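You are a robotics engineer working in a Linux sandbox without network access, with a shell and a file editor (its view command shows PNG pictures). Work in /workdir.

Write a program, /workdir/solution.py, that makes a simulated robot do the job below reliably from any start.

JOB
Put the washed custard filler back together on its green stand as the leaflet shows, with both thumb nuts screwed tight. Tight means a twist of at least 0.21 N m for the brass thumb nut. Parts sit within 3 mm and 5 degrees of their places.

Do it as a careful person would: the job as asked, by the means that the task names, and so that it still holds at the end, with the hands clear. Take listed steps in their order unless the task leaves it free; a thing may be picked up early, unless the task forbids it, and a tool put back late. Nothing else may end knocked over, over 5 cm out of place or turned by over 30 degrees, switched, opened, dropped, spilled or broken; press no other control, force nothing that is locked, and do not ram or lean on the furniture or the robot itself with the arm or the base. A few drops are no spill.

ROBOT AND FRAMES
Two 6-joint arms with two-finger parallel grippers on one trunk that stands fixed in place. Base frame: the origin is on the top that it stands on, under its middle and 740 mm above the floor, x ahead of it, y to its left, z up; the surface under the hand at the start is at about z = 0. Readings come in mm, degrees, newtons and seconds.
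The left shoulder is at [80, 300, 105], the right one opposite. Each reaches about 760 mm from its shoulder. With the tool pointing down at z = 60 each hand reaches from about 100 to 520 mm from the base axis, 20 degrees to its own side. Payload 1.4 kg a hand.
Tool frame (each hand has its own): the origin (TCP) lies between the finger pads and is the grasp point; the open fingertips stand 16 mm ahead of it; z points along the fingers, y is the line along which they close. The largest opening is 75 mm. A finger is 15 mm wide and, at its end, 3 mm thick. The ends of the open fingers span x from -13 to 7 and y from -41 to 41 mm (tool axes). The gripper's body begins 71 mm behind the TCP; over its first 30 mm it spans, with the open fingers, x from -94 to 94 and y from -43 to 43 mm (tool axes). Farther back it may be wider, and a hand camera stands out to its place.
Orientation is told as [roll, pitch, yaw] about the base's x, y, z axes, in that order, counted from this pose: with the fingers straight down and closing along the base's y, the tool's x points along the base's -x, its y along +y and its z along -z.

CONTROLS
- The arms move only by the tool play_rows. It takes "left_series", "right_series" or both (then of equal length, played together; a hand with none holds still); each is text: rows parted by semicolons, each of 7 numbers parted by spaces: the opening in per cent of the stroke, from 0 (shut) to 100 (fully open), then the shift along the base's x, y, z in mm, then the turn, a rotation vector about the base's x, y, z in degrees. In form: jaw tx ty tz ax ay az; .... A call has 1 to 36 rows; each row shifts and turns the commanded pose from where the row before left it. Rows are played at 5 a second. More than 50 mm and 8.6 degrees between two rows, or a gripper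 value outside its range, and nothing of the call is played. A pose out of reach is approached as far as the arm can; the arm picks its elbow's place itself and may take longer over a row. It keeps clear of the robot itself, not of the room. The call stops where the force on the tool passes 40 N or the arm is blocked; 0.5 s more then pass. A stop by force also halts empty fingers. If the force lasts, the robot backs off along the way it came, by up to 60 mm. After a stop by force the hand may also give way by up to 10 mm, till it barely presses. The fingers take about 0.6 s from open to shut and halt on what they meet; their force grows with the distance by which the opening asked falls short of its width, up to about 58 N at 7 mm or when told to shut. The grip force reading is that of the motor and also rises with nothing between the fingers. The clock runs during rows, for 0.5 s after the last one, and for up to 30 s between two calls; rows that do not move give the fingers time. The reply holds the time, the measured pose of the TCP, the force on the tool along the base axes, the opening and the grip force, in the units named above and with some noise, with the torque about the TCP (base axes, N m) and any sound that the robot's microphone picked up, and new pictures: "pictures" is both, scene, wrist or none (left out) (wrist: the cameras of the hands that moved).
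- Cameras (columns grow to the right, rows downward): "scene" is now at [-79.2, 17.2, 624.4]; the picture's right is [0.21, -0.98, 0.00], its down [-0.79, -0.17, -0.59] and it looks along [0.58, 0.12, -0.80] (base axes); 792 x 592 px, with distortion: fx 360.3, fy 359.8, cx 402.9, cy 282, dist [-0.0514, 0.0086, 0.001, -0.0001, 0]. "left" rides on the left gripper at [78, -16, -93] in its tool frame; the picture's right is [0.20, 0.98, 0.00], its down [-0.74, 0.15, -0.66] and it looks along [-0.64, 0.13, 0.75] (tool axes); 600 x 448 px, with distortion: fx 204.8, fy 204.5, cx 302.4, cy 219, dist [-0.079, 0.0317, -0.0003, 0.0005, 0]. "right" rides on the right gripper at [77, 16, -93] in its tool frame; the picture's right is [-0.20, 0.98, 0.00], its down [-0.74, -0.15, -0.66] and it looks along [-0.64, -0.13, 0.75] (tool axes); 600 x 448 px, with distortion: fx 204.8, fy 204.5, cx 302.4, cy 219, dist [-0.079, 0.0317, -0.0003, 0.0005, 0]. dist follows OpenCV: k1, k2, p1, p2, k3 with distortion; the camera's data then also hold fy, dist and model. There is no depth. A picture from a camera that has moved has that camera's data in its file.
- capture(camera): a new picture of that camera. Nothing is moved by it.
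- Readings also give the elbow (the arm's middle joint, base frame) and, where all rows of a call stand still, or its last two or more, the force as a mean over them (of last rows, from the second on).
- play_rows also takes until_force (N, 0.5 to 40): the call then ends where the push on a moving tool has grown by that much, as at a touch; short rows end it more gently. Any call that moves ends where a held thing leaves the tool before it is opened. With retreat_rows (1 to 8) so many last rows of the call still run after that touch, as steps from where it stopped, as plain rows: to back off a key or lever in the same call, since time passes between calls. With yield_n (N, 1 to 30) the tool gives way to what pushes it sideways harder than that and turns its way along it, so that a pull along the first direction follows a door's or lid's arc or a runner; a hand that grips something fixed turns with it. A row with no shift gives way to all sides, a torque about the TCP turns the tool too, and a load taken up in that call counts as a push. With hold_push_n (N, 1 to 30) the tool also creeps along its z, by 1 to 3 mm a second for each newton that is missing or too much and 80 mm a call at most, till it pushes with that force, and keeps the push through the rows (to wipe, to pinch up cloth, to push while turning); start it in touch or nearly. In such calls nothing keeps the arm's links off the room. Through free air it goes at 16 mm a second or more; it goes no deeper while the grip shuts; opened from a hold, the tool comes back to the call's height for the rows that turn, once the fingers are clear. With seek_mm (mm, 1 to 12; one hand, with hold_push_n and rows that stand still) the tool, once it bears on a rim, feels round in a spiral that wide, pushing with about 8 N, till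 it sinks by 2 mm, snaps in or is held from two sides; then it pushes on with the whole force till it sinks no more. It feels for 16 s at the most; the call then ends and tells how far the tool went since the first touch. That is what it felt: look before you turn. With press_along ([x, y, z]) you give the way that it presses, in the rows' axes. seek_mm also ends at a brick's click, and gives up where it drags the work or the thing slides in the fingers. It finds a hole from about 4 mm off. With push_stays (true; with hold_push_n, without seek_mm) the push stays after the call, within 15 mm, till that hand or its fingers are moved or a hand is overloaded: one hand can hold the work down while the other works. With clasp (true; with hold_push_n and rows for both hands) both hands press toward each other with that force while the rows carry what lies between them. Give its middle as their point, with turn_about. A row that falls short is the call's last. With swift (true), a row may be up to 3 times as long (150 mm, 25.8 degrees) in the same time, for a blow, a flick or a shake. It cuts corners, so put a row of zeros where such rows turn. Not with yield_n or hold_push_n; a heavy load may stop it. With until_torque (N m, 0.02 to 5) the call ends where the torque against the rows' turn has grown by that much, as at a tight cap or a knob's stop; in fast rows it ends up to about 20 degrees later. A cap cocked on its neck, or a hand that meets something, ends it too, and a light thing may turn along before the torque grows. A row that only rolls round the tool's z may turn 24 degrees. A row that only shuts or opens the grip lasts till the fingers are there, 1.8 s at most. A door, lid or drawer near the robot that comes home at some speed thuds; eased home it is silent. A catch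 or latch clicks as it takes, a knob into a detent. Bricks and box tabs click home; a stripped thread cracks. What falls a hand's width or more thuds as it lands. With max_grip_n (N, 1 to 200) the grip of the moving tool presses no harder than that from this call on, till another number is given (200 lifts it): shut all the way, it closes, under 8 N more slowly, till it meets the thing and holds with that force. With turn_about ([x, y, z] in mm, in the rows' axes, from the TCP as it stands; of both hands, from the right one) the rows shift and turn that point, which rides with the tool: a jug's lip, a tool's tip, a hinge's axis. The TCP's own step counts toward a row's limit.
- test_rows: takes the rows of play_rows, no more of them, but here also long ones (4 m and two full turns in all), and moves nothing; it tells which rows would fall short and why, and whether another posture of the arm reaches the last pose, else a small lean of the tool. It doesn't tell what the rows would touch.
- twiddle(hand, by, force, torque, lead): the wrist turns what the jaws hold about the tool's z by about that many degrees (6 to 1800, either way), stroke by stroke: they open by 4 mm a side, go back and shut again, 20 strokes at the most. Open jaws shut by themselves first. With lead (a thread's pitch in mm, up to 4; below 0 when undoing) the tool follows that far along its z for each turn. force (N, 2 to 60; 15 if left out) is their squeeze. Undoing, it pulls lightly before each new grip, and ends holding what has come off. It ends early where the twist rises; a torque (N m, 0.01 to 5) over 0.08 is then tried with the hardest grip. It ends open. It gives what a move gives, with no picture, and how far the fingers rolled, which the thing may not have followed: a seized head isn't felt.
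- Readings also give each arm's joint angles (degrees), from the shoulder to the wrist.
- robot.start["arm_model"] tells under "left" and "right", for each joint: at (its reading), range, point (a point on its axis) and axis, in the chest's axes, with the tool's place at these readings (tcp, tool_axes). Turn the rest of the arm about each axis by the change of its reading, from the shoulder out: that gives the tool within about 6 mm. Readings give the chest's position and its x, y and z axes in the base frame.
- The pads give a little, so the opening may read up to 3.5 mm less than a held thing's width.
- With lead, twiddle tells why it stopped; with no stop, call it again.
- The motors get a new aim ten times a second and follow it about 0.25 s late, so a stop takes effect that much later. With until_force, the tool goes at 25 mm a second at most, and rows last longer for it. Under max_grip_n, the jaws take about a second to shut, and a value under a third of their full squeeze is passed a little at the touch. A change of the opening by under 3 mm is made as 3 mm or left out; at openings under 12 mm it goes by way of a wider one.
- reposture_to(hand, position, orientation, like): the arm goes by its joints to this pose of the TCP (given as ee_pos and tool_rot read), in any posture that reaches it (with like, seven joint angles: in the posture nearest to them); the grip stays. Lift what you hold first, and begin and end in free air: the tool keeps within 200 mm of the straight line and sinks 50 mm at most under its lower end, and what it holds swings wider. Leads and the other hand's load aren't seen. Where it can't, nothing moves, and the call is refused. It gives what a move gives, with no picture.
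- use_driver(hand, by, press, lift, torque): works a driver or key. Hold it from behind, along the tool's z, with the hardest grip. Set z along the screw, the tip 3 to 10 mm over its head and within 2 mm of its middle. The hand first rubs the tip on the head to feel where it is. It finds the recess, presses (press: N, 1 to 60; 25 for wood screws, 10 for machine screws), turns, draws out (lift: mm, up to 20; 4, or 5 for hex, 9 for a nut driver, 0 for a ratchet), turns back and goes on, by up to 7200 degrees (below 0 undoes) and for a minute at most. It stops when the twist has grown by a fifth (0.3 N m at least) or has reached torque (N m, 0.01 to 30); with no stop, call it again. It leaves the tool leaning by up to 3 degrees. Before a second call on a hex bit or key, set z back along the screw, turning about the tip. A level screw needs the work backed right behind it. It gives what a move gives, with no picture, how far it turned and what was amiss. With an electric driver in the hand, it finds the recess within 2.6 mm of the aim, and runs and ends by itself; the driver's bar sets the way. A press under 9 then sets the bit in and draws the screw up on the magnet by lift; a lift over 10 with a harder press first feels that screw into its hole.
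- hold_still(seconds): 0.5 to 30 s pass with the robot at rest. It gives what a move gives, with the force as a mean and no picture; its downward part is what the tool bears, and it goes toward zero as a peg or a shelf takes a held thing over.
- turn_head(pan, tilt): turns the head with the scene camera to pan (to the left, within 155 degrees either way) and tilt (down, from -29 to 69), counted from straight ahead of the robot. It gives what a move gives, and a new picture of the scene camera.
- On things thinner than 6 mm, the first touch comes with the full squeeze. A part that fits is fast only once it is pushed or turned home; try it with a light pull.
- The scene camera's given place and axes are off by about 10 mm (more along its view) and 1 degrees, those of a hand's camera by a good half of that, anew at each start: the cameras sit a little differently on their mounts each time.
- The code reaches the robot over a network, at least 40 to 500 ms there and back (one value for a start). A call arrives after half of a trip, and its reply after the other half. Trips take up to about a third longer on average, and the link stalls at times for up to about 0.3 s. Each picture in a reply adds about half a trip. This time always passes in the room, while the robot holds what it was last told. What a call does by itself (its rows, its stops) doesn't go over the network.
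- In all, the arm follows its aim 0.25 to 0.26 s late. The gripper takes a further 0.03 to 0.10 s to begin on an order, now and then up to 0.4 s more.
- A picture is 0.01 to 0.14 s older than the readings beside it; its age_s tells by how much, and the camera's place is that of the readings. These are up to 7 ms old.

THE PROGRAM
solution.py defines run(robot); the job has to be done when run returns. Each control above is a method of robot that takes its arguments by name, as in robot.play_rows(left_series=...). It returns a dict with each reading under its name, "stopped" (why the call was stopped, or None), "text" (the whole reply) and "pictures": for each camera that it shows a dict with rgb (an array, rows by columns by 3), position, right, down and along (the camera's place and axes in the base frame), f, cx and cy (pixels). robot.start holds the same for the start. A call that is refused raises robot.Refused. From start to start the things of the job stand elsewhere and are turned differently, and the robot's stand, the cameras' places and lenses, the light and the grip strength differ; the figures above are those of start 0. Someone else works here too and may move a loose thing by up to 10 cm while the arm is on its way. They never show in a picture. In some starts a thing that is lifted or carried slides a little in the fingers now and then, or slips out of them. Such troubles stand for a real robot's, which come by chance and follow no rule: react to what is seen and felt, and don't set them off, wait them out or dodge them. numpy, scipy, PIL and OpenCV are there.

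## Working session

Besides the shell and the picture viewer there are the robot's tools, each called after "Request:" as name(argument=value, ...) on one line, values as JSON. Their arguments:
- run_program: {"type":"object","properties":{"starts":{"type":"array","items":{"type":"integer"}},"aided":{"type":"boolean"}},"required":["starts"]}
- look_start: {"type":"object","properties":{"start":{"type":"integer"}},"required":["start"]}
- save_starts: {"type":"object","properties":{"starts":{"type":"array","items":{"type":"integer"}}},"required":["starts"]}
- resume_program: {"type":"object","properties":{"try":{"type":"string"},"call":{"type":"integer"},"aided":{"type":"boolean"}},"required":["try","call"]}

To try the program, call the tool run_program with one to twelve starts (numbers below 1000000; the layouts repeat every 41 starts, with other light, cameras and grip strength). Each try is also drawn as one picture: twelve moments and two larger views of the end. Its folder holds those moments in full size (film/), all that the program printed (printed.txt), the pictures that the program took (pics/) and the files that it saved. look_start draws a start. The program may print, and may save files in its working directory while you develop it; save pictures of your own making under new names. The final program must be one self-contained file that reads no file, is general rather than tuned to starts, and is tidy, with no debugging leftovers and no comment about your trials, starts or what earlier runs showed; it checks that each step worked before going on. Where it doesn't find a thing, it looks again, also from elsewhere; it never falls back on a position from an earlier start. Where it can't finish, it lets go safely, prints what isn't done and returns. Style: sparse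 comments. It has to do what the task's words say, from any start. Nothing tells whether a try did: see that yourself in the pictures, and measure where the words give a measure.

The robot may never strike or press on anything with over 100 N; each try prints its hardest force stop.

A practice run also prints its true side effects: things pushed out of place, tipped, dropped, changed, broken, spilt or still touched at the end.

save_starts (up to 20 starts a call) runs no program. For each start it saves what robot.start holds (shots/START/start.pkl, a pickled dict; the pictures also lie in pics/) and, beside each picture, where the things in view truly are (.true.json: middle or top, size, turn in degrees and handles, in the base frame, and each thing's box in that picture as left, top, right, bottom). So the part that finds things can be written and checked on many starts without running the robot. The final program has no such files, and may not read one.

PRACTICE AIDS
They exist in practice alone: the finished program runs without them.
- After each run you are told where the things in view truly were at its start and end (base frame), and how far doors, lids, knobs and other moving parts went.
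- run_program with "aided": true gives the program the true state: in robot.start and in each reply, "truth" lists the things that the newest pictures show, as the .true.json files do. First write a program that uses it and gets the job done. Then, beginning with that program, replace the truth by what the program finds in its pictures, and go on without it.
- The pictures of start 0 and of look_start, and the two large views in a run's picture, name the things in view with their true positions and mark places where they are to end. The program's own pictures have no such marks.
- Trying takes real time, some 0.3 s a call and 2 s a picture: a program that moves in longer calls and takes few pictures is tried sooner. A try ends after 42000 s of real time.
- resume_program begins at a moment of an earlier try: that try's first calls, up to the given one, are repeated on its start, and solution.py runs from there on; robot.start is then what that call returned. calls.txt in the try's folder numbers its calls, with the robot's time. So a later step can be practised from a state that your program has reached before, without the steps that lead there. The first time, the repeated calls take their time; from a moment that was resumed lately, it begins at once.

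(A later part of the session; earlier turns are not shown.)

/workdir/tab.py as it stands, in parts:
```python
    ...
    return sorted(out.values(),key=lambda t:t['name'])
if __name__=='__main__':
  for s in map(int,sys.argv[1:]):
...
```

View /tmp/a.png

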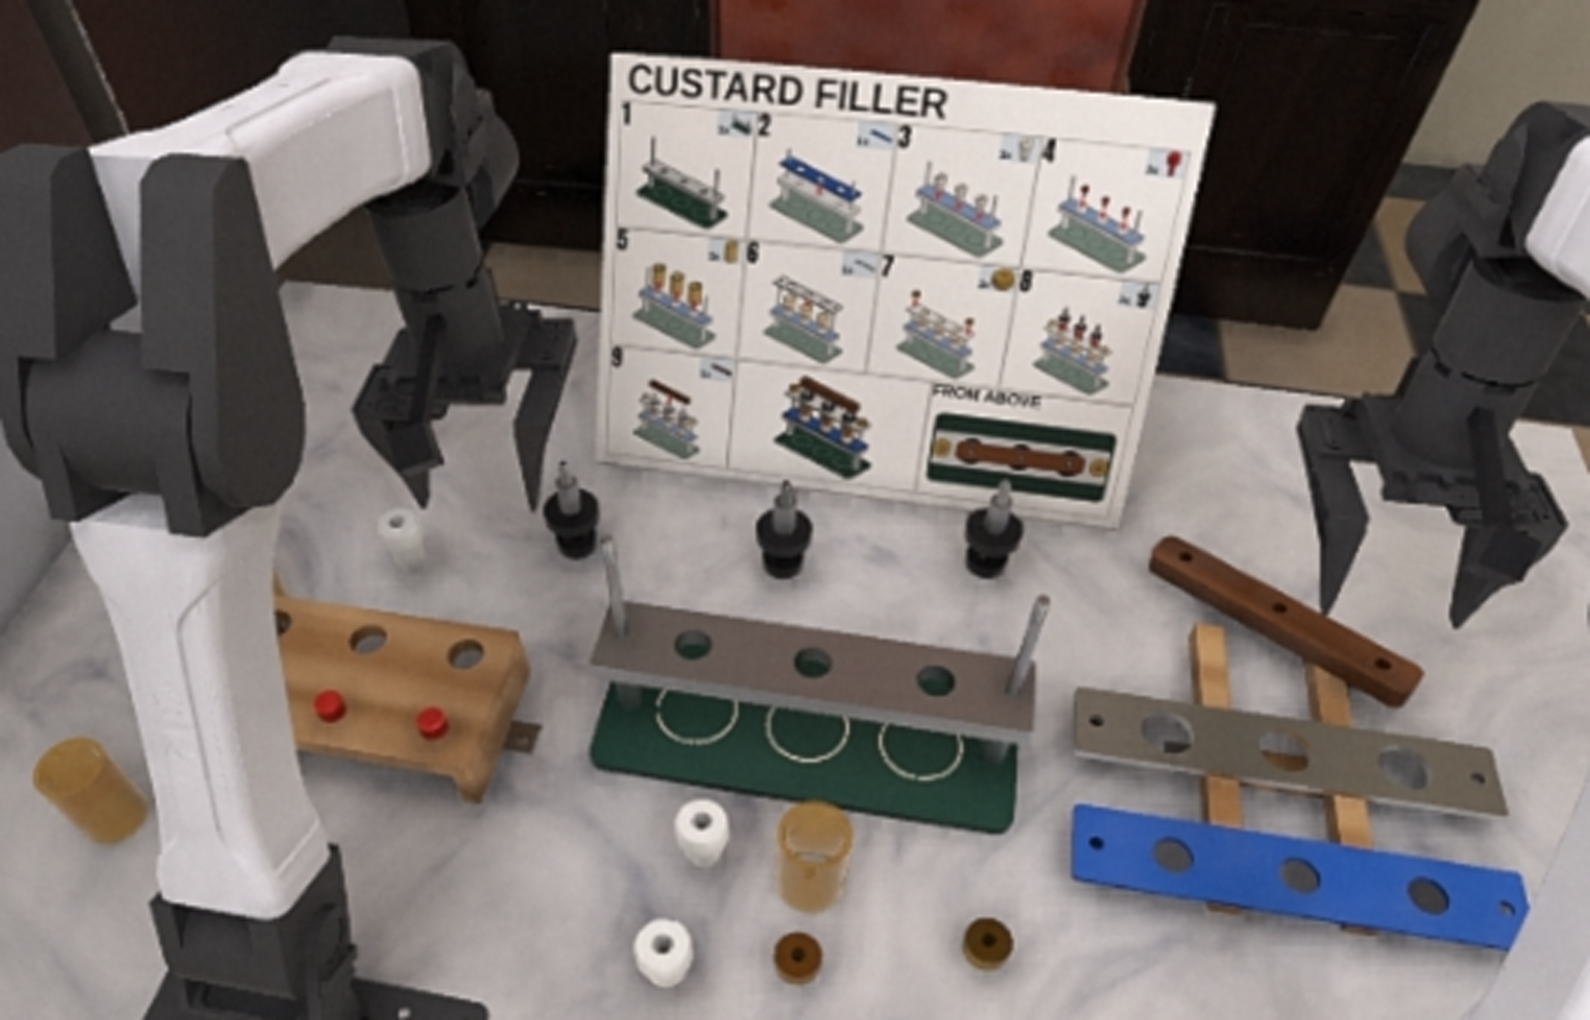

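```bash
cd /workdir; cat > mont.py <<'E'
import cv2,sys,numpy as np
def mont(files,out,cols=2,scale=1.0,crop=None,labels=None):
    ims=[]
    for i,f in enumerate(files):
        im=cv2.imread(f) if isinstance(f,str) else f.copy()
        if crop: im=im[crop[1]:crop[3],crop[0]:crop[2]]
        im=cv2.resize(im,None,fx=scale,fy=scale,interpolation=cv2.INTER_CUBIC if scale>1 else cv2.INTER_AREA)
        l=labels[i] if labels else (f[-34:] if isinstance(f,str) else str(i))
        cv2.putText(im,l,(4,14),0,0.45,(0,0,0),3);cv2.putText(im,l,(4,14),0,0.45,(0,255,255),1)
        ims.append(im)
    h=max(i.shape[0] for i in ims);w=max(i.shape[1] for i in ims)
    rows=(len(ims)+cols-1)//cols
    M=np.zeros((rows*h,cols*w,3),np.uint8)
    for k,im in enumerate(ims): M[k//cols*h:k//cols*h+im.shape[0],k%cols*w:k%cols*w+im.shape[1]]=im
    cv2.imwrite(out,M)
if __name__=='__main__':
    mont(sys.argv[4:],sys.argv[1],int(sys.argv[2]),float(sys.argv[3]))
E
python3 mont.py /tmp/a.png 2 1 $(for s in 8 10 13 15; do echo shots/$s/pics/000_scene.png; done); python3 mont.py /tmp/b.png 2 1 $(for s in 19 22 23 7; do echo shots/$s/pics/000_scene.png; done)
```

```text
(no output)
```

View /tmp/a.png

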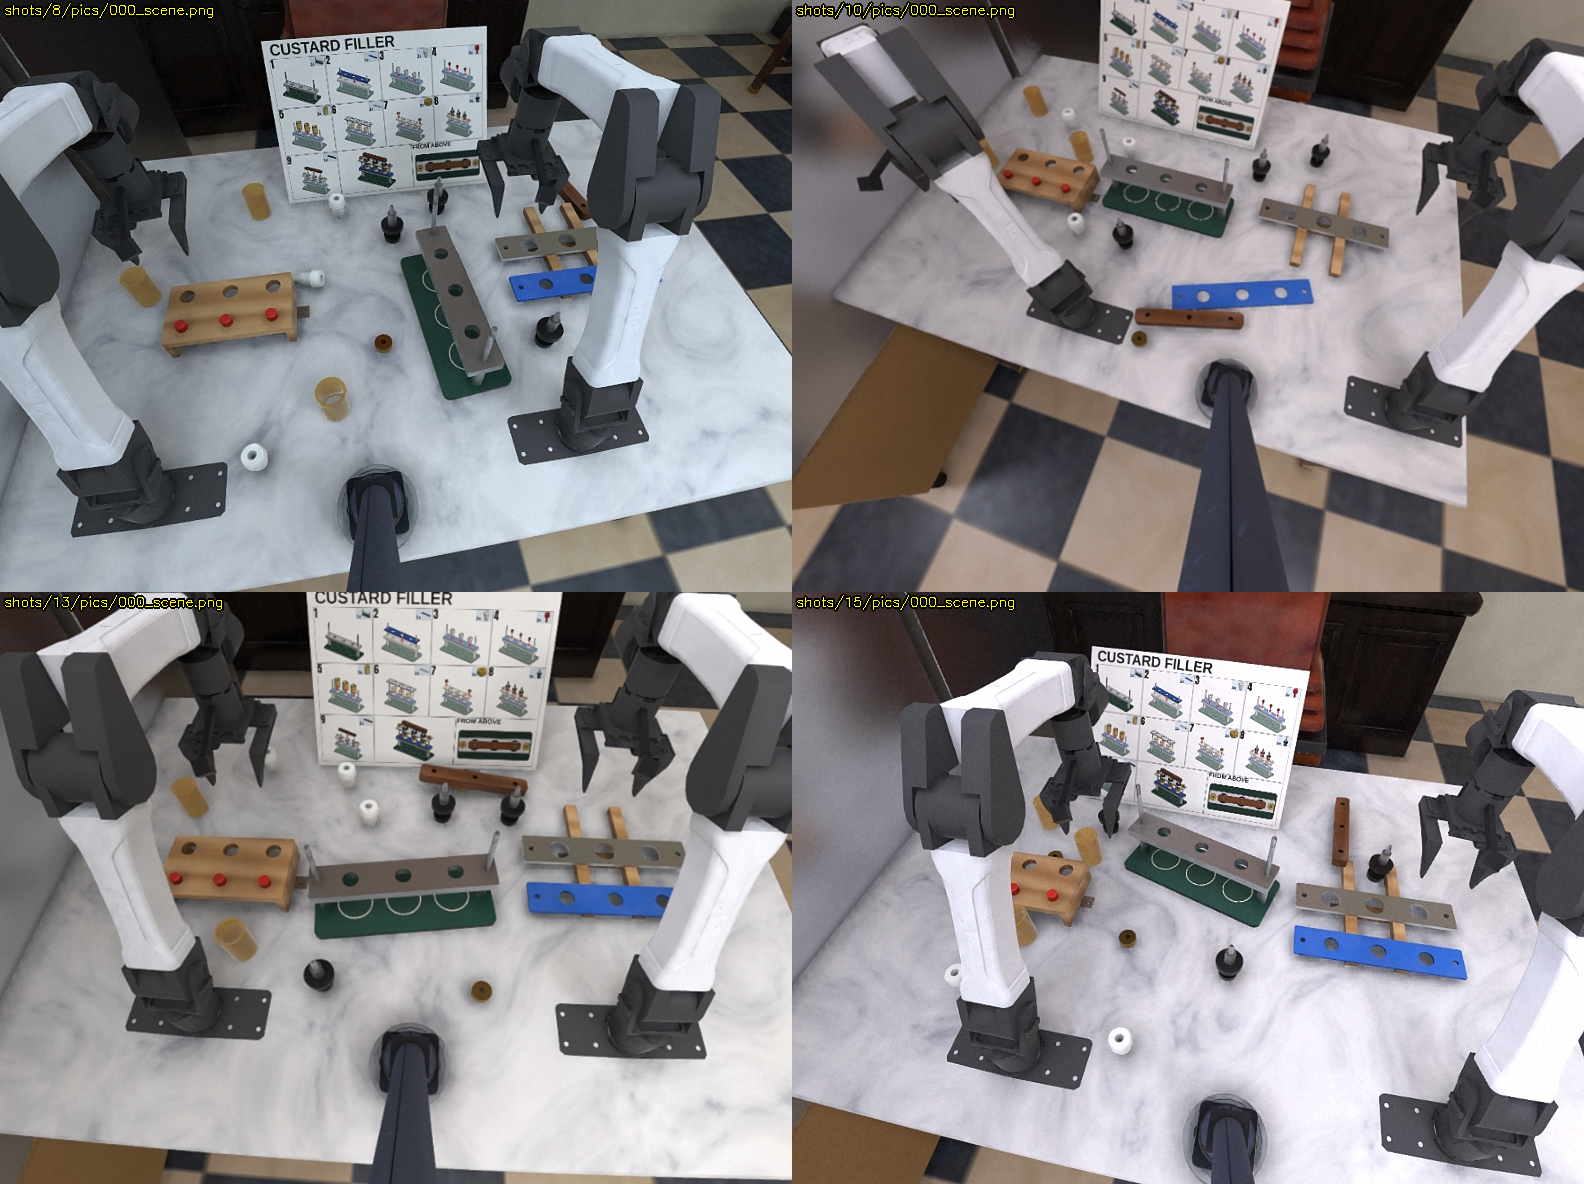

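View /tmp/b.png

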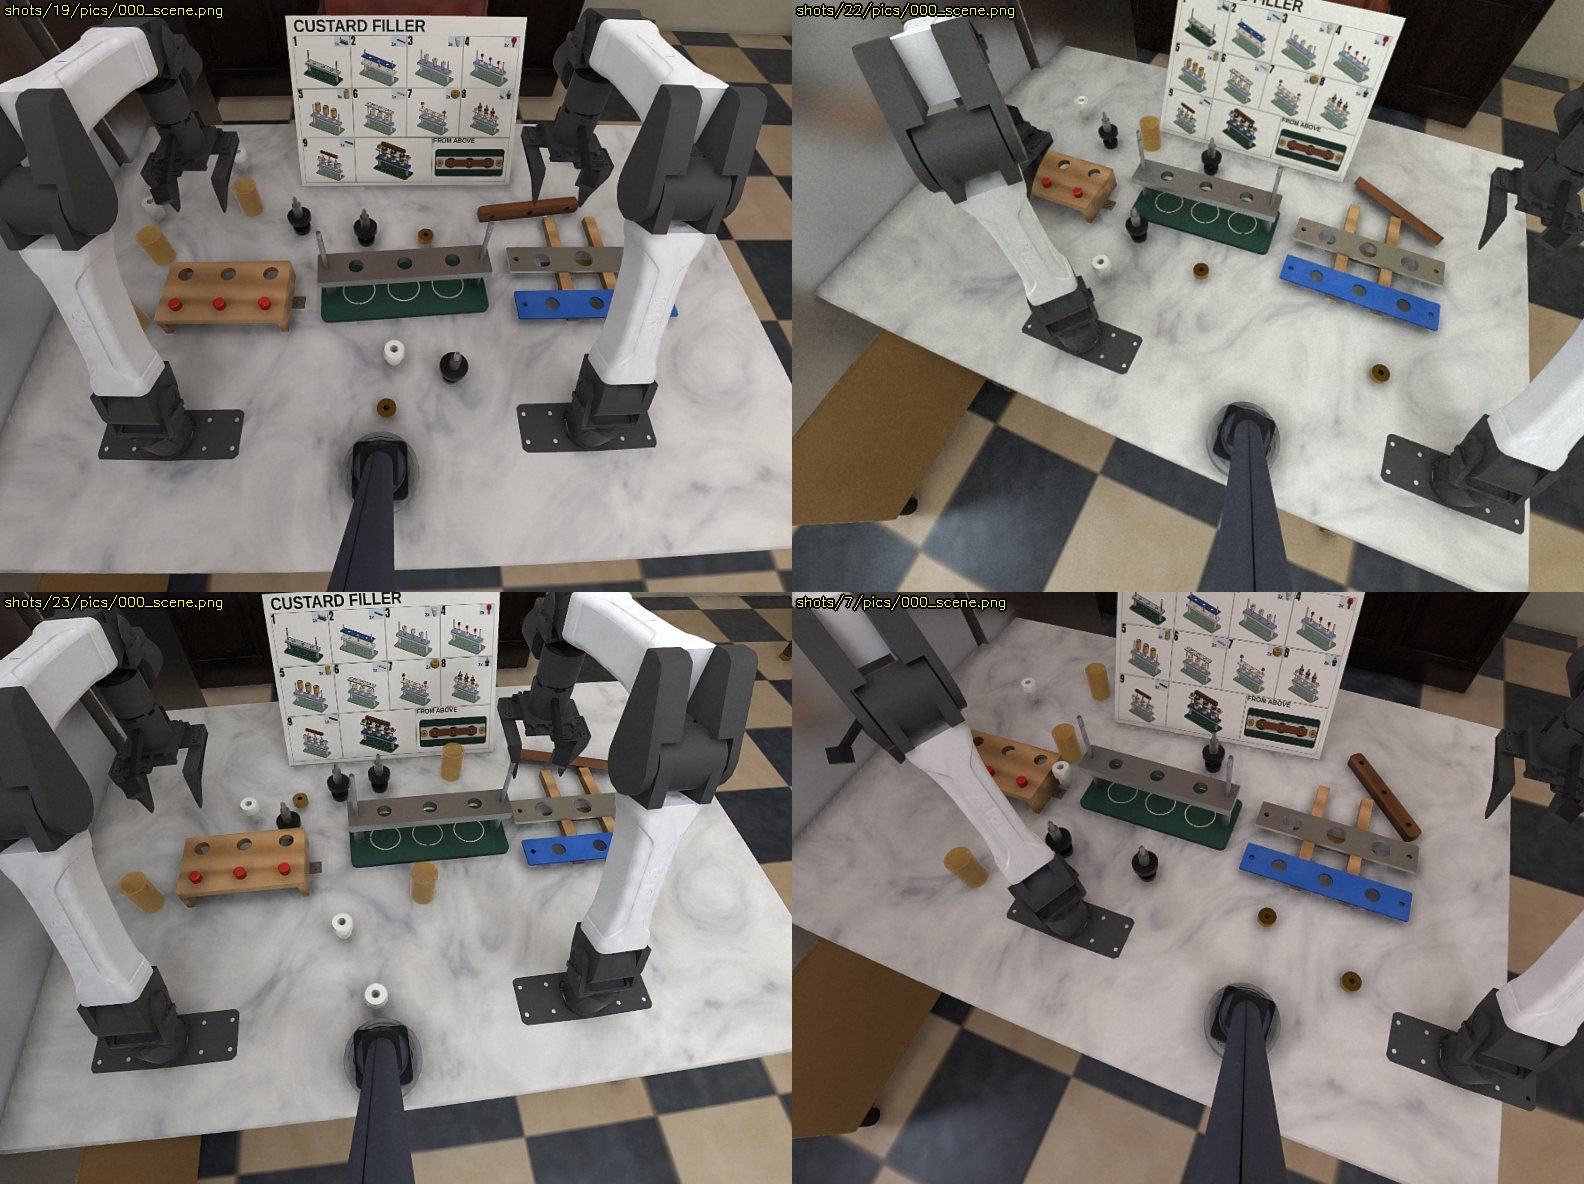

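```bash
cd /workdir; cat > base.py <<'E'
import numpy as np, pickle, time, os
from scipy.spatial.transform import Rotation as Rot
R0=np.diag([-1.,1,-1])
def rpy2R(r): return Rot.from_euler('xyz',r,degrees=True).as_matrix()@R0
def R2rpy(R): return Rot.from_matrix(R@R0).as_euler('xyz',degrees=True)
class Bot:
    def __init__(s,robot):
        s.r=robot; s.last=robot.start; s.log=[]
        s.cmd={h:[np.array(s.last[h+'_ee_pos']),rpy2R(s.last[h+'_tool_rot'])] for h in('left','right')}
        s.jaw={'left':100,'right':100}
    def pose(s,h): return np.array(s.last[h+'_ee_pos']),rpy2R(s.last[h+'_tool_rot'])
    def rows(s,h,p,R,jaw=None,step=30,astep=7,still=0):
        p0,R0_=s.cmd[h]; d=np.array(p)-p0; rv=Rot.from_matrix(R@R0_.T).as_rotvec(degrees=True)
        n=int(max(1,np.ceil(np.linalg.norm(d)/step),np.ceil(np.linalg.norm(rv)/astep)))
        if jaw is not None: s.jaw[h]=jaw
        s.cmd[h]=[np.array(p,float),R]
        f=lambda a:'%.1f '%s.jaw[h]+' '.join('%.3f'%x for x in a)
        return [f(np.r_[d/n,rv/n])]*n+[f(np.zeros(6))]*still
    def go(s,h,p,rpy,jaw=None,pictures='none',step=30,still=2,**kw):
        rows=s.rows(h,p,rpy2R(rpy),jaw,step,still=still)
        while rows:
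            a,rows=rows[:36],rows[36:]
            s.last=s.r.play_rows(**{h+'_series':';'.join(a)},pictures=pictures if not rows else 'none',**kw)
        s.show(h); s.log.append(s.last)
        return s.last
    def show(s,h):
        L=s.last
        print('%.1f'%L['time_s'],h,'cmd',np.round(s.cmd[h][0],1),np.round(R2rpy(s.cmd[h][1]),1),'is',L[h+'_ee_pos'],L[h+'_tool_rot'],'F',L[h+'_ft_force'],'open',L[h+'_opening'],L['stopped'])
E
cat > body.py <<'E'
def run(robot):
    print(os.getcwd(), os.listdir('.'), os.path.exists('/workdir/base.py'), os.cpu_count())
    print([a for a in dir(robot) if not a.startswith('_')])
    print(robot.start.get('truth'))
    b=Bot(robot)
    t=time.time()
    b.go('right',[400,-294,260],[0,0,0])
    print(b.last['text']); print(b.last.keys())
    b.go('left',[400,294,260],[0,0,0])
    b.go('left',[300,450,260],[0,0,30])
    for y,z in[(-40,330),(50,330),(130,330),(130,250),(50,250),(-40,250)]:
        b.go('right',[500,y,z],[0,-35,0],pictures='wrist')
    b.go('right',[400,0,300],[0,-35,0],pictures='both')
    b.go('right',[380,50,250],[0,20,0],pictures='wrist')
    b.go('right',[380,50,210],[0,0,0],pictures='wrist')
    print(time.time()-t)
    pickle.dump(b.log,open('log.pkl','wb'))
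E
cat base.py body.py > solution.py
```

```text
(no output)
```

Request:
run_program(starts=[0], aided=true)

```text
start 0: the program ran to its end; ended at 22 s after 12 calls; force stops 0; side effects: none; picture: runs/005_start0/film.png
truly, at the start (base frame, mm): custard filler stand middle [315.0, 50.0, 84.0], turned -90.0 degrees; white nozzle middle [408.0, 368.0, 26.0], turned 17.0 degrees; white nozzle middle [209.0, 99.0, 26.0], turned -172.0 degrees; white nozzle middle [131.0, 104.0, 26.0], turned -152.0 degrees; blue gasket middle [255.0, -260.0, 18.0], turned -90.0 degrees; red valve middle [245.0, 420.0, 42.0], turned -90.0 degrees; red valve middle [245.0, 350.0, 42.0], turned -90.0 degrees; red valve middle [245.0, 280.0, 42.0], turned -90.0 degrees; amber barrel middle [355.0, 473.0, 31.0], turned 30.0 degrees; amber barrel middle [208.0, 32.0, 31.0], turned 175.0 degrees; amber barrel middle [167.0, 487.0, 31.0], turned -76.0 degrees; clamp plate middle [345.0, -260.0, 19.0], turned -90.0 degrees; wooden push bar middle [460.0, -266.0, 21.0], turned 52.0 degrees; black piston middle [490.0, -60.0, 44.0], turned -4.0 degrees; black piston middle [452.0, 250.0, 44.0], turned -57.0 degrees; black piston middle [461.0, 91.0, 44.0], turned 20.0 degrees
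truly, at the end (base frame, mm): custard filler stand middle [315.0, 50.0, 84.0], turned -90.0 degrees; white nozzle middle [408.0, 368.0, 26.0], turned 17.0 degrees; white nozzle middle [209.0, 99.0, 26.0], turned -172.0 degrees; white nozzle middle [131.0, 104.0, 26.0], turned -152.0 degrees; blue gasket middle [255.0, -260.0, 18.0], turned -90.0 degrees; red valve middle [245.0, 420.0, 42.0], turned -90.0 degrees; red valve middle [245.0, 350.0, 42.0], turned -90.0 degrees; red valve middle [245.0, 280.0, 42.0], turned -90.0 degrees; amber barrel middle [355.0, 473.0, 31.0], turned 30.0 degrees; amber barrel middle [208.0, 32.0, 31.0], turned 175.0 degrees; amber barrel middle [167.0, 487.0, 31.0], turned -76.0 degrees; clamp plate middle [345.0, -260.0, 19.0], turned -90.0 degrees; wooden push bar middle [460.0, -266.0, 21.0], turned 52.0 degrees; black piston middle [490.0, -60.0, 44.0], turned -4.0 degrees; black piston middle [452.0, 250.0, 44.0], turned -57.0 degrees; black piston middle [461.0, 91.0, 44.0], turned 20.0 degrees
405.7, -293.0, 146.3]
right_tool_rot: [0.7, -1.6, -0.3]
right_ft_force: [-2.5, -0.3, -0.9]
right_moment: [0.04, -0.14, 0.06]
right_opening: 75.0
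right_grasp_force: 0.0
right_joint angles: [0.7, 25.8, 0.0, 67.6, 85.0, 89.3, 0.9]
right_elbow: [194.9, -297.9, 343.1]
right hand out of reach, approached as far as the arm can: row 2 (row 2: joint 4 at its end (1 is at the shoulder); short by 29.0 mm and 0.0 degrees)
right joints allow a turn about the tool's z of: [120.0, -120.0]
chest position: [0.1, 0.1, 105.1]
chest axes: [[1.0, 0.0, 0.0], [0.0, 1.0, 0.0], [0.0, 0.0, 1.0]]
head pan, tilt: [12.0, 53.5]
dict_keys(['stopped', 'text', 'time_s', 'left_ee_pos', 'left_tool_rot', 'left_ft_force', 'left_moment', 'left_opening', 'left_grasp_force', 'left_joint angles', 'left_elbow', 'right_ee_pos', 'right_tool_rot', 'right_ft_force', 'right_moment', 'right_opening', 'right_grasp_force', 'right_joint angles', 'right_elbow', 'right hand out of reach, approached as far as the arm can', "right joints allow a turn about the tool's z of", 'chest position', 'chest axes', 'head pan, tilt', 'truth', 'pictures'])
2.2 left cmd [400. 294. 260.] [0. 0. 0.] is [400.5, 293.5, 153.2] [-0.7, -1.2, 0.1] F [-4.8, -0.3, -1.6] open 75.0 None
4.8 left cmd [300. 450. 260.] [ 0.  0. 30.] is [297.6, 450.8, 148.2] [-0.2, 1.3, 30.6] F [2.6, 1.2, 1.2] open 75.0 None
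7.7 right cmd [500. -40. 330.] [  0. -35.   0.] is [499.5, -48.4, 227.0] [5.2, -36.0, -1.9] F [-0.6, -0.9, -0.6] open 75.0 None
8.7 right cmd [500.  50. 330.] [  0. -35.   0.] is [496.9, -47.4, 216.8] [3.7, -34.5, -1.3] F [0.3, 0.1, -0.6] open 75.0 None
9.8 right cmd [500. 130. 330.] [  0. -35.   0.] is [497.0, -43.4, 220.6] [4.5, -35.4, -1.6] F [-0.1, -0.7, -0.8] open 75.0 None
11.7 right cmd [500. 130. 250.] [  0. -35.   0.] is [484.0, -51.0, 116.7] [0.5, -30.0, 0.3] F [3.7, 2.8, 1.0] open 75.0 None
13.6 right cmd [500.  50. 250.] [  0. -35.   0.] is [487.1, -134.1, 121.7] [0.4, -31.0, -0.8] F [3.9, 1.8, 1.7] open 75.0 None
15.5 right cmd [500. -40. 250.] [  0. -35.   0.] is [486.1, -223.2, 123.5] [0.7, -30.8, -1.1] F [4.1, 1.2, 1.1] open 75.0 None
17.6 right cmd [400.   0. 300.] [  0. -35.   0.] is [392.3, -180.4, 179.7] [1.9, -32.5, 0.0] F [2.4, 0.5, 1.7] open 75.0 None
19.8 right cmd [380.  50. 250.] [ 0. 20.  0.] is [379.8, -152.2, 146.4] [1.1, -1.6, 0.2] F [-2.8, -1.6, -2.3] open 75.0 None
21.7 right cmd [380.  50. 210.] [0. 0. 0.] is [373.0, -152.9, 103.4] [1.3, -17.4, -0.3] F [3.0, 1.2, 1.1] open 75.0 None
27.067435026168823
```

```bash
cd /workdir; ls runs/005_start0 runs/005_start0/pics; head -c 900 runs/005_start0/printed.txt; echo; cat runs/005_start0/calls.txt | cut -c1-200; python3 - <<'E'
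import pickle,numpy as np
np.set_printoptions(precision=2,suppress=True,linewidth=150)
from scipy.spatial.transform import Rotation as Rot
# zero-pose geometry for several starts
for s in [0,1,7,10,22,30]:
    d=pickle.load(open(f'shots/{s}/start.pkl','rb'))
    print(s,d['chest position'],d['head pan, tilt'],d['left_ee_pos'],d['left_tool_rot'],d['right_ee_pos'], d['pictures']['scene']['position'],d['pictures']['scene']['f'],d['pictures']['left']['f'],d['pictures']['left']['cx'],d['pictures']['left']['cy'],d['pictures']['left']['dist'],d['pictures']['left']['rgb'].shape)
    for h in ['left','right']:
        m=d['arm_model'][h]; P=np.array(m['point']);A=np.array(m['axis']);at=np.array(m['at'])
        t=np.array(m['tcp']);X=np.array(m['tool_axes']).T
        ref=np.array([0,0,0,90,90,90,0.])
        for j in range(6,-1,-1):
            if j==2: continue
            R=Rot.from_rotvec(A[j]/np.linalg.norm(A[j])*np.radians(ref[j]-at[j])).as_matrix()
            P[j+1:]=(P[j+1:]-P[j])@R.T+P[j];A[j+1:]=A[j+1:]@R.T;t=R@(t-P[j])+P[j];X=R@X
        if s in(0,7): print(h,P[[0,1,3,4,5,6]].ravel(),A[[0,1,3,4,5,6]].ravel(),t,X.ravel())
        p=d['pictures'][h]; R=Rot.from_euler('xyz',d[h+'_tool_rot'],degrees=True).as_matrix()@np.diag([-1,1,-1])
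        print('   cam in tool',R.T@(p['position']-d[h+'_ee_pos']),R.T@p['along'],R.T@p['right'])
E
```

```text
runs/005_start0:
calls.txt
film
film.png
log.pkl
pics
printed.txt
solution.py

runs/005_start0/pics:
000_left.json
000_left.png
000_right.json
000_right.png
000_scene.json
000_scene.png
004_right.json
004_right.png
006_right.json
006_right.png
007_right.json
007_right.png
008_right.json
008_right.png
009_right.json
009_right.png
011_right.json
011_right.png
012_right.json
012_right.png
012_scene.json
012_scene.png
013_right.json
013_right.png
014_right.json
014_right.png
/workdir/runs/005_start0 ['.link', 'solution.py', 'printed.txt', 'pics'] True 2
['Refused', 'start']
[{'name': 'custard filler stand', 'centre': [315.0, 50.0, 84.0], 'size': [280.0, 110.0, 168.0], 'yaw': -90.0, 'tilt': 0, 'foot_top_z': [0.0, 168.0]}, {'name': 'white nozzle', 'centre': [408.0, 368.0, 26.0], 'size': [32.0, 32.0, 51.0], 'yaw': 17.0, 'tilt': 0, 'foot_top_z': [0.0, 51.0]}, {'name': 'white nozzle', 'centre': [209.0, 99.0, 26.0], 'size': [32.0, 32.0, 51.0], 'yaw': -172.0, 'tilt': 0, 'foot_top_z': [0.0, 51.0]}, {'name': 'white nozzle', 'centre': [131.0, 104.0, 26.0], 'size': [32.0, 32.0, 51.0], 'yaw': -152.0, 'tilt': 0, 'foot_top_z': [0.0, 51.0]}, {'name': 'blue gasket', 'centre': [255.0, -260.0, 18.0], 'size': [272.0, 52.0, 4.0], 'yaw': -90.0, 'tilt': 0, 'foot_top_z': [16.0, 20.0]}, {'name': 'red valve', 'centre': [245.0, 420.0, 42.0], 'size': [18.0, 18.0, 35.0], 'yaw': -90.0, 
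1 1.1 s play_rows
2 2.2 s play_rows
3 4.8 s play_rows
4 7.7 s play_rows
5 8.7 s play_rows
6 9.8 s play_rows
7 11.7 s play_rows
8 13.6 s play_rows
9 15.5 s play_rows
10 17.6 s play_rows
11 19.8 s play_rows
12 21.7 s play_rows
0 [0.1, 0.1, 105.1] [12.0, 53.5] [397.2, 294.3, 107.3] [-0.7, 0.7, 0.2] [397.3, -294.3, 120.8] [-79.2  17.2 624.4] 360.3 204.8 302.4 219.0 [-0.08  0.03 -0.    0.    0.  ] (448, 600, 3)
left [ 60.   300.   -40.9   80.   299.99   0.    79.96 300.01 263.99 325.04 299.95 324.03 364.46 300.   250.02 325.   299.98 214.72] [ 0.  0. -1. -0.  1.  0. -0.  1. -0. -0.  1. -0.  1.  0. -0. -0.  0.  1.] [281.03 299.98  83.75] [-1. -0.  0.  0.  1. -0. -0.  0. -1.]
   cam in tool [ 76.41 -16.59 -94.08] [-0.64  0.13  0.75] [ 0.2   0.98 -0.  ]
right [  60.   -300.    -40.9    80.   -299.97   -0.     79.97 -299.94  264.01  324.96 -299.95  324.02  364.45 -299.96  249.95  324.99 -299.99  214.68] [ 0.  0.  1. -0.  1.  0. -0.  1.  0. -0.  1.  0. -1. -0.  0. -0.  0. -1.] [ 280.95 -300.03   83.66] [-1.  0. -0.  0.  1.  0.  0.  0. -1.]
   cam in tool [ 77.53  15.73 -94.15] [-0.64 -0.13  0.75] [-0.2   0.98 -0.  ]
1 [0.0, 0.1, 104.9] [1.5, 64.0] [397.6, 294.2, 109.4] [-0.8, 0.6, 0.3] [398.0, -295.0, 120.9] [-91.5   1.8 610.5] 340.2 204.8 302.4 219.0 [-0.08  0.03 -0.    0.    0.  ] (448, 600, 3)
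   cam in tool [ 76.27 -16.42 -94.19] [-0.64  0.13  0.75] [ 0.2   0.98 -0.  ]
   cam in tool [ 78.05  15.99 -93.89] [-0.64 -0.13  0.75] [-0.2   0.98 -0.  ]
7 [0.0, 0.1, 105.0] [21.1, 62.9] [196.0, 626.9, 109.0] [0.2, 0.6, 0.9] [396.9, -294.4, 121.9] [-94.6  25.3 611.8] 421.7 204.8 302.4 219.0 [-0.08  0.03 -0.    0.    0.  ] (448, 600, 3)
left [ 60.   300.   -40.9   80.01 300.02  -0.    79.95 299.96 264.03 325.07 299.99 323.94 364.5  300.   249.99 325.01 299.95 214.64] [ 0.  0. -1.  0.  1.  0.  0.  1.  0.  0.  1.  0.  1. -0. -0.  0.  0.  1.] [280.91 299.93  83.7 ] [-1.  0. -0.  0.  1. -0.  0. -0. -1.]
   cam in tool [ 76.56 -16.39 -94.26] [-0.64  0.13  0.75] [ 0.2   0.98 -0.  ]
right [  60.   -300.    -40.9    80.   -299.99    0.     80.04 -299.97  264.01  324.97 -300.04  324.07  364.54 -300.    250.09  324.97 -300.01  214.74] [ 0.  0.  1.  0.  1.  0.  0.  1. -0.  0.  1. -0. -1.  0. -0.  0. -0. -1.] [ 280.98 -300.02   83.74] [-1.  0.  0.  0.  1. -0. -0.  0. -1.]
   cam in tool [ 77.93  15.76 -94.06] [-0.64 -0.13  0.75] [-0.2   0.98 -0.  ]
10 [0.1, 0.1, 105.3] [16.0, 63.9] [186.3, 629.2, 108.1] [0.1, 0.5, 1.0] [398.1, -295.0, 122.4] [-94.   19.  610.6] 352.2 204.8 302.4 219.0 [-0.08  0.03 -0.    0.    0.  ] (448, 600, 3)
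   cam in tool [ 76.43 -16.32 -94.67] [-0.64  0.13  0.75] [0.2  0.98 0.  ]
   cam in tool [ 77.81  15.82 -93.9 ] [-0.64 -0.13  0.75] [-0.2   0.98  0.  ]
22 [-0.2, 0.0, 104.7] [21.6, 59.1] [209.8, 516.5, 108.2] [-0.6, 0.1, 0.7] [398.0, -296.0, 121.6] [-89.9  27.8 616.6] 394.4 204.8 302.4 219.0 [-0.08  0.03 -0.    0.    0.  ] (448, 600, 3)
   cam in tool [ 76.66 -16.25 -94.1 ] [-0.64  0.13  0.75] [ 0.2   0.98 -0.  ]
   cam in tool [ 78.04  15.98 -93.9 ] [-0.64 -0.13  0.75] [-0.2   0.98 -0.  ]
30 [0.1, 0.2, 105.0] [1.6, 56.4] [397.6, 293.4, 117.7] [-0.8, 0.8, 0.3] [398.5, -294.2, 124.3] [-81.    2.2 620.3] 426.2 204.8 302.4 219.0 [-0.08  0.03 -0.    0.    0.  ] (448, 600, 3)
   cam in tool [ 76.4  -16.12 -94.23] [-0.64  0.13  0.75] [ 0.2   0.98 -0.  ]
   cam in tool [ 77.68  15.82 -94.16] [-0.64 -0.13  0.75] [-0.2   0.98  0.  ]
```

```bash
cd /workdir; python3 - <<'E'
import cv2
from mont import mont
ims=[cv2.rotate(cv2.imread(f'runs/005_start0/pics/{n}_right.png'),cv2.ROTATE_180) for n in ['004','009','012','014']]
mont(ims,'/tmp/a.png',2,1.4)
E
```

```text
(no output)
```

View /tmp/a.png

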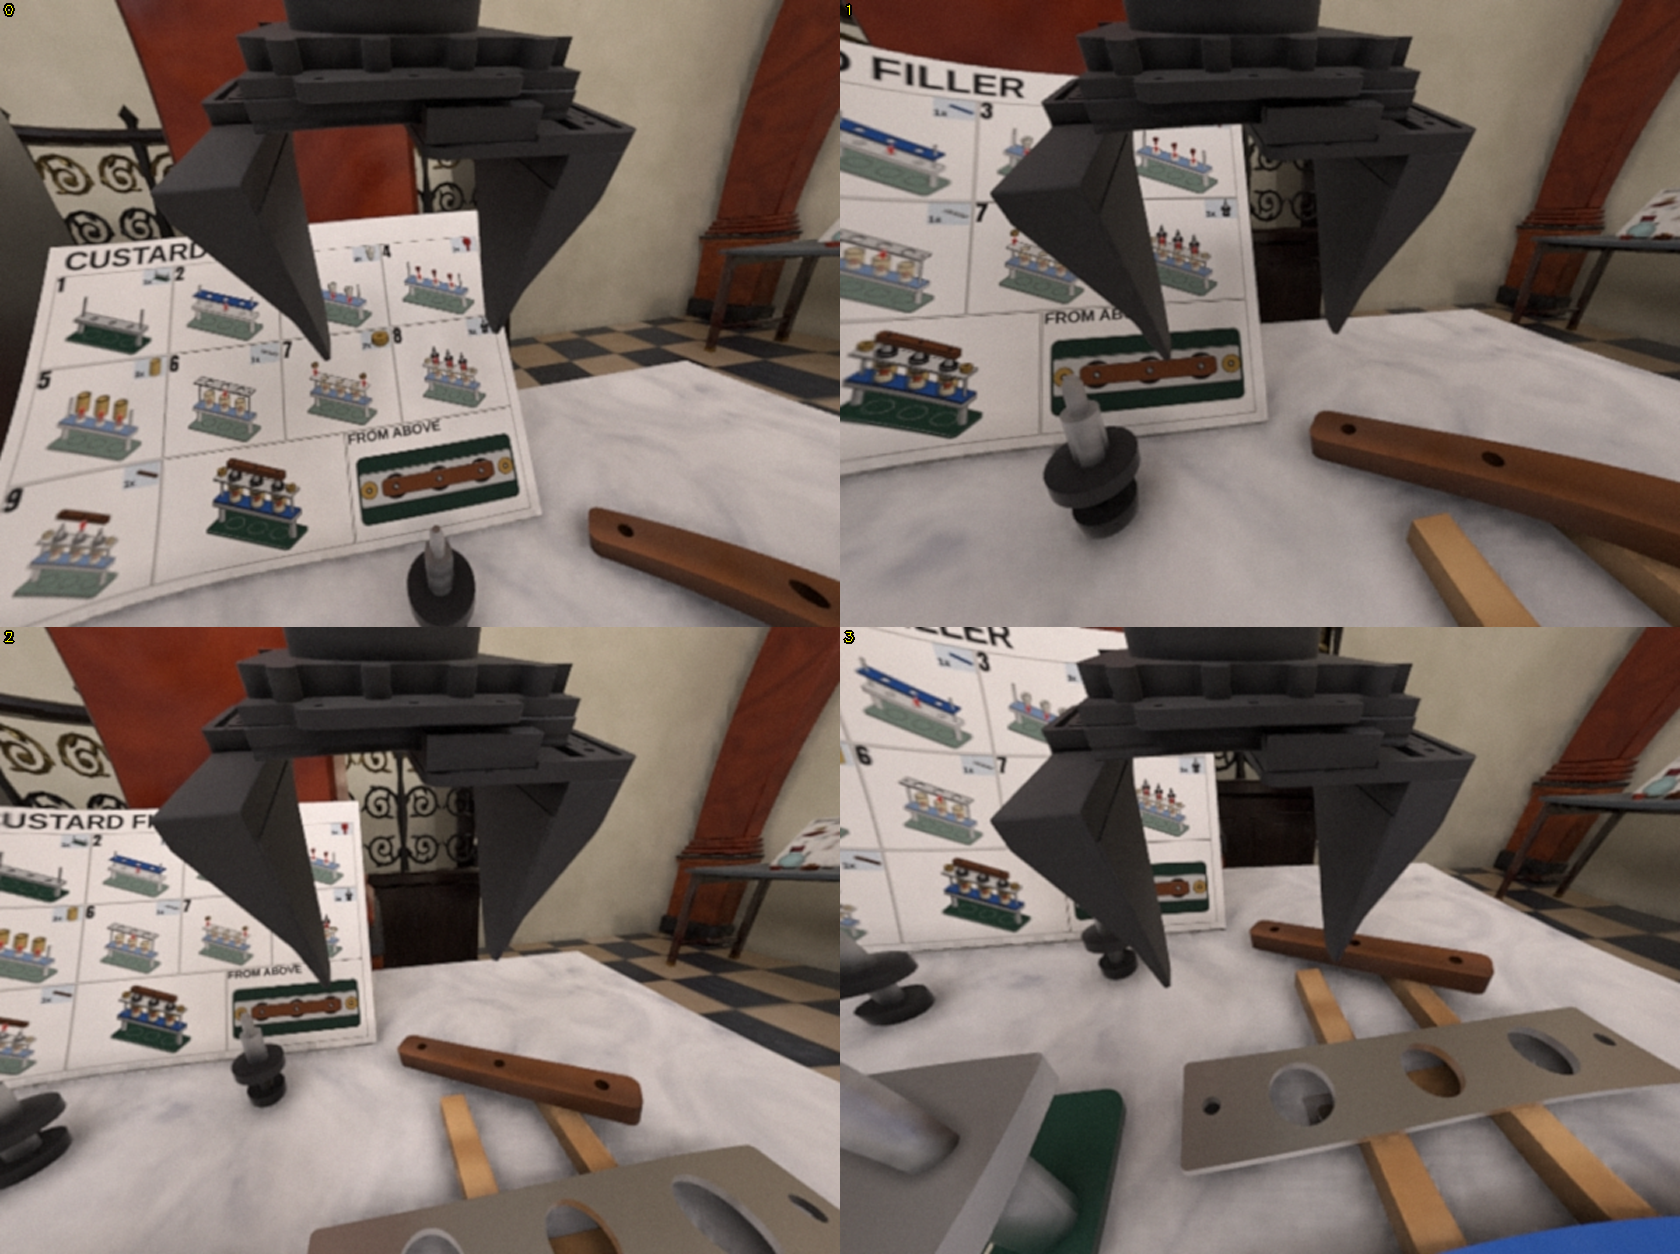

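```bash
cd /workdir; cat > kin.py <<'E'
import numpy as np
from scipy.spatial.transform import Rotation as Rot
SIDE={'left':1,'right':-1}
R0=np.diag([-1.,1,-1])
def rx(a): c,s=np.cos(np.radians(a)),np.sin(np.radians(a)); return np.array([[1,0,0],[0,c,-s],[0,s,c]])
def ry(a): c,s=np.cos(np.radians(a)),np.sin(np.radians(a)); return np.array([[c,0,s],[0,1,0],[-s,0,c]])
def rz(a): c,s=np.cos(np.radians(a)),np.sin(np.radians(a)); return np.array([[c,-s,0],[s,c,0],[0,0,1]])
LO=np.array([-148,-88,2,-88,2,-118.]);HI=np.array([173,118,175,88,178,118.])
def fk(h,q,chain=False):
    s=SIDE[h]
    R=rz(-s*q[0]); p1=np.array([60,300*s,105.])+R@[20,0,0]
    R=R@ry(q[1]); p2=p1+R@[0,0,264]
    R=R@ry(q[2]-90); p3=p2+R@[245,0,60]
    R=R@ry(q[3]-90); p4=p3+R@[0,0,-74]
    R=R@rx(s*(q[4]-90))@rz(s*q[5]); p=p4+R@[-44,0,-166.3]
    return (p,R@R0,[p1,p2,p3,p4]) if chain else (p,R@R0)
def ik(h,p,R):
    s=SIDE[h]; M=R@R0; w=p-M@[-44,0,-166.3]-[60,300*s,105]
    az=np.degrees(np.arctan2(w[1],w[0])); M=rz(-az)@M
    b=-np.degrees(np.arcsin(np.clip(M[1,2],-1,1))); a=np.degrees(np.arctan2(M[0,2],M[2,2]))
    c=np.degrees(np.arctan2(M[1,0],M[1,1]))
    x=np.hypot(w[0],w[1])-20+74*np.sin(np.radians(a)); z=w[2]+74*np.cos(np.radians(a))
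    l=np.hypot(245,60); k=(x*x+z*z-264**2-l*l)/(2*264*l)
    if abs(k)>1: return None
    e=np.arccos(k); q2=np.degrees(np.arctan2(x,z)-np.arctan2(l*np.sin(e),264+l*np.cos(e)))
    q3=np.degrees(e+np.arctan2(60,245))
    return np.array([-s*az,q2,q3,a+180-q2-q3,90+s*b,s*c])
E
python3 - <<'E'
from kin import *
import pickle
from base import rpy2R
np.set_printoptions(precision=1,suppress=True,linewidth=170)
L=pickle.load(open('runs/005_start0/log.pkl','rb'))
for l in L[::2]:
  for h in ['right']:
    q=np.delete(l[h+'_joint angles'],2); p,R=fk(h,q)
    print(q,p-l[h+'_ee_pos'],Rot.from_matrix(R@rpy2R(l[h+'_tool_rot']).T).as_rotvec(degrees=True),ik(h,np.array(l[h+'_ee_pos']),rpy2R(l[h+'_tool_rot']))-q)
print('max TCP z for q4<=85, by radial distance (cols) and outward tilt (rows)')
rs=np.arange(100,720,40);print('    ',rs)
for t in [-10,0,5,10,15,20,25,30,40,50,60,75,90]:
    row=[];lo=[]
    for r in rs:
        ok=[z for z in range(0,500,2) if (q:=ik('left',np.array([60+r,300,z]),ry(-t)@R0)) is not None and q[3]<=85 and (q>LO+3).all() and (q<HI-3).all()]
        row.append(max(ok) if ok else -1);lo.append(min(ok) if ok else -1)
    print('%4d'%t,np.array(row), '' if max(lo)<=0 else np.array(lo))
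E
```

```text
[ 0.7 25.8 67.6 85.  89.3  0.9] [ 0.  -0.1  0.3] [0.  0.  0.1] [ 0.  -0.   0.1 -0.1  0.   0.1]
[ 0.7 25.8 67.6 85.  89.3  0.9] [ 0.  -0.1  0.3] [0.  0.  0.1] [ 0.  -0.   0.1 -0.1  0.   0.1]Traceback (most recent call last):
  File "<stdin>", line 9, in <module>
TypeError: unsupported operand type(s) for -: 'NoneType' and 'float'
```

```bash
cd /workdir; python3 - <<'E'
from kin import *
import pickle
from base import rpy2R
np.set_printoptions(precision=1,suppress=True,linewidth=170)
L=pickle.load(open('runs/005_start0/log.pkl','rb'))
for l in L[2:]:
  for h in ['right']:
    q=np.delete(l[h+'_joint angles'],2); p,R=fk(h,q)
    print(q,p-l[h+'_ee_pos'],Rot.from_matrix(R@rpy2R(l[h+'_tool_rot']).T).as_rotvec(degrees=True),ik(h,np.array(l[h+'_ee_pos']),rpy2R(l[h+'_tool_rot'])), l.get('right hand out of reach, approached as far as the arm can','')[:150])
print('max TCP z for q4<=85, by radial distance (cols) and outward tilt (rows)')
rs=np.arange(100,720,40);print('    ',rs)
for t in [-10,0,5,10,15,20,25,30,40,50,60,75,90]:
    row=[];lo=[]
    for r in rs:
        ok=[z for z in range(0,500,2) if (q:=ik('left',np.array([60+r,300,z]),ry(-t)@R0)) is not None and q[3]<=85 and (q>LO+3).all() and (q<HI-3).all()]
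        row.append(max(ok) if ok else -1);lo.append(min(ok) if ok else -1)
    print('%4d'%t,np.array(row), '' if max(lo)<=0 else np.array(lo))
E
```

```text
[ 0.7 25.8 67.6 85.  89.3  0.9] [ 0.  -0.1  0.3] [0.  0.  0.1] [ 0.7 25.8 67.7 84.9 89.3  1. ] 
[ 32.3  46.9  16.7  82.8 104.7  28.1] [ 0.1  0.1 -0.4] [ 0.1  0.  -0. ] None row 10 (row 10: joint 4 at its end (1 is at the shoulder); short by 22.0 mm and 2.0 degrees)
[ 32.7  49.2  13.9  85.2 105.2  28.5] [0.2 0.3 0.6] [ 0.1 -0.1  0. ] None row 1 (row 1: joint 4 at its end (1 is at the shoulder); short by 27.0 mm and 0.0 degrees)
[ 33.1  47.8  16.2  83.4 105.3  28.7] [-0.1  0.2  0.1] [-0.  -0.   0.1] [ 33.1  47.5  16.9  83.1 105.3  28.7] row 1 (row 1: joint 4 at its end (1 is at the shoulder); short by 23.0 mm and 0.0 degrees)
[ 33.1  34.4  63.4  56.  105.3  29.1] [ 0.4 -0.1 -0. ] [ 0.  -0.1 -0. ] [ 33.1  34.4  63.4  56.1 105.3  29.1] 
[ 23.6  23.6  79.   48.5 102.   21.3] [0.2 0.1 0.4] [-0.  -0.1 -0.1] [ 23.6  23.6  79.   48.5 101.9  21.2] 
[11.3 16.9 88.  44.9 95.6 10.7] [-0.5 -0.  -0.4] [ 0.   0.1 -0. ] [11.3 16.9 88.  44.8 95.6 10.7] 
[22.1 -1.1 96.2 53.7 99.9 18.8] [ 0.4 -0.3  0.1] [-0. -0. -0.] [22.2 -1.1 96.3 53.7 99.9 18.8] 
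[21.9 26.3 67.  84.9 89.5 21.7] [-0.1 -0.2 -0.2] [ 0.   0.1 -0. ] [22.  26.3 67.  84.9 89.6 21.7] row 6 (row 6: joint 4 at its end (1 is at the shoulder); short by 8.0 mm and 7.0 degrees)
[25.2  9.8 98.2 55.6 96.2 24.3] [0.2 0.3 0.3] [ 0.  -0.1  0.1] [25.2  9.8 98.3 55.6 96.2 24.4] 
max TCP z for q4<=85, by radial distance (cols) and outward tilt (rows)
     [100 140 180 220 260 300 340 380 420 460 500 540 580 620 660 700]
 -10 [118 130 134 132 124 108  84  50  -1  -1  -1  -1  -1  -1  -1  -1] 
   0 [134 152 162 166 164 156 140 116  80  22  -1  -1  -1  -1  -1  -1] 
   5 [144 164 178 184 184 178 166 146 116  70  -1  -1  -1  -1  -1  -1] 
  10 [152 178 194 202 204 202 192 174 148 110  44  -1  -1  -1  -1  -1] 
  15 [164 192 210 222 226 224 216 202 180 146  92  -1  -1  -1  -1  -1] 
  20 [176 208 228 242 248 248 242 230 210 180 134  56  -1  -1  -1  -1] 
  25 [190 224 248 262 270 272 268 256 238 210 170 106   2  -1  -1  -1] 
  30 [206 242 268 284 292 296 292 282 266 240 202 148  68  -1  -1  -1] 
  40 [246 286 312 330 342 346 344 336 320 296 262 218 162  84  -1  -1] [36  0  0  0  0  0  0  0  0  0  0  0  0  0 -1 -1]
  50 [296 336 364 380 392 396 394 386 370 346 318 282 236 178  94  -1] [110  50  16   6   0   0   0   0   0   0   0   0   0   0   0  -1]
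  60 [ -1 392 418 434 442 444 442 432 416 396 370 340 302 254 192  96] [ -1 128  58  44  30   0   0   0   0   0   0   0   0   0   0   0]
  75 [ -1  -1 498 498 498 498 498 496 484 466 446 420 388 350 300 236] [ -1  -1 176  98  98  80   0   0   0   0   0   0   0   0   0   0]
  90 [ -1  -1 498 498 498 498 498 498 498 498 498 494 466 430 386 330] [ -1  -1 258 204 160 152 120  84  76  60  34   0   0   0   0   0]
```

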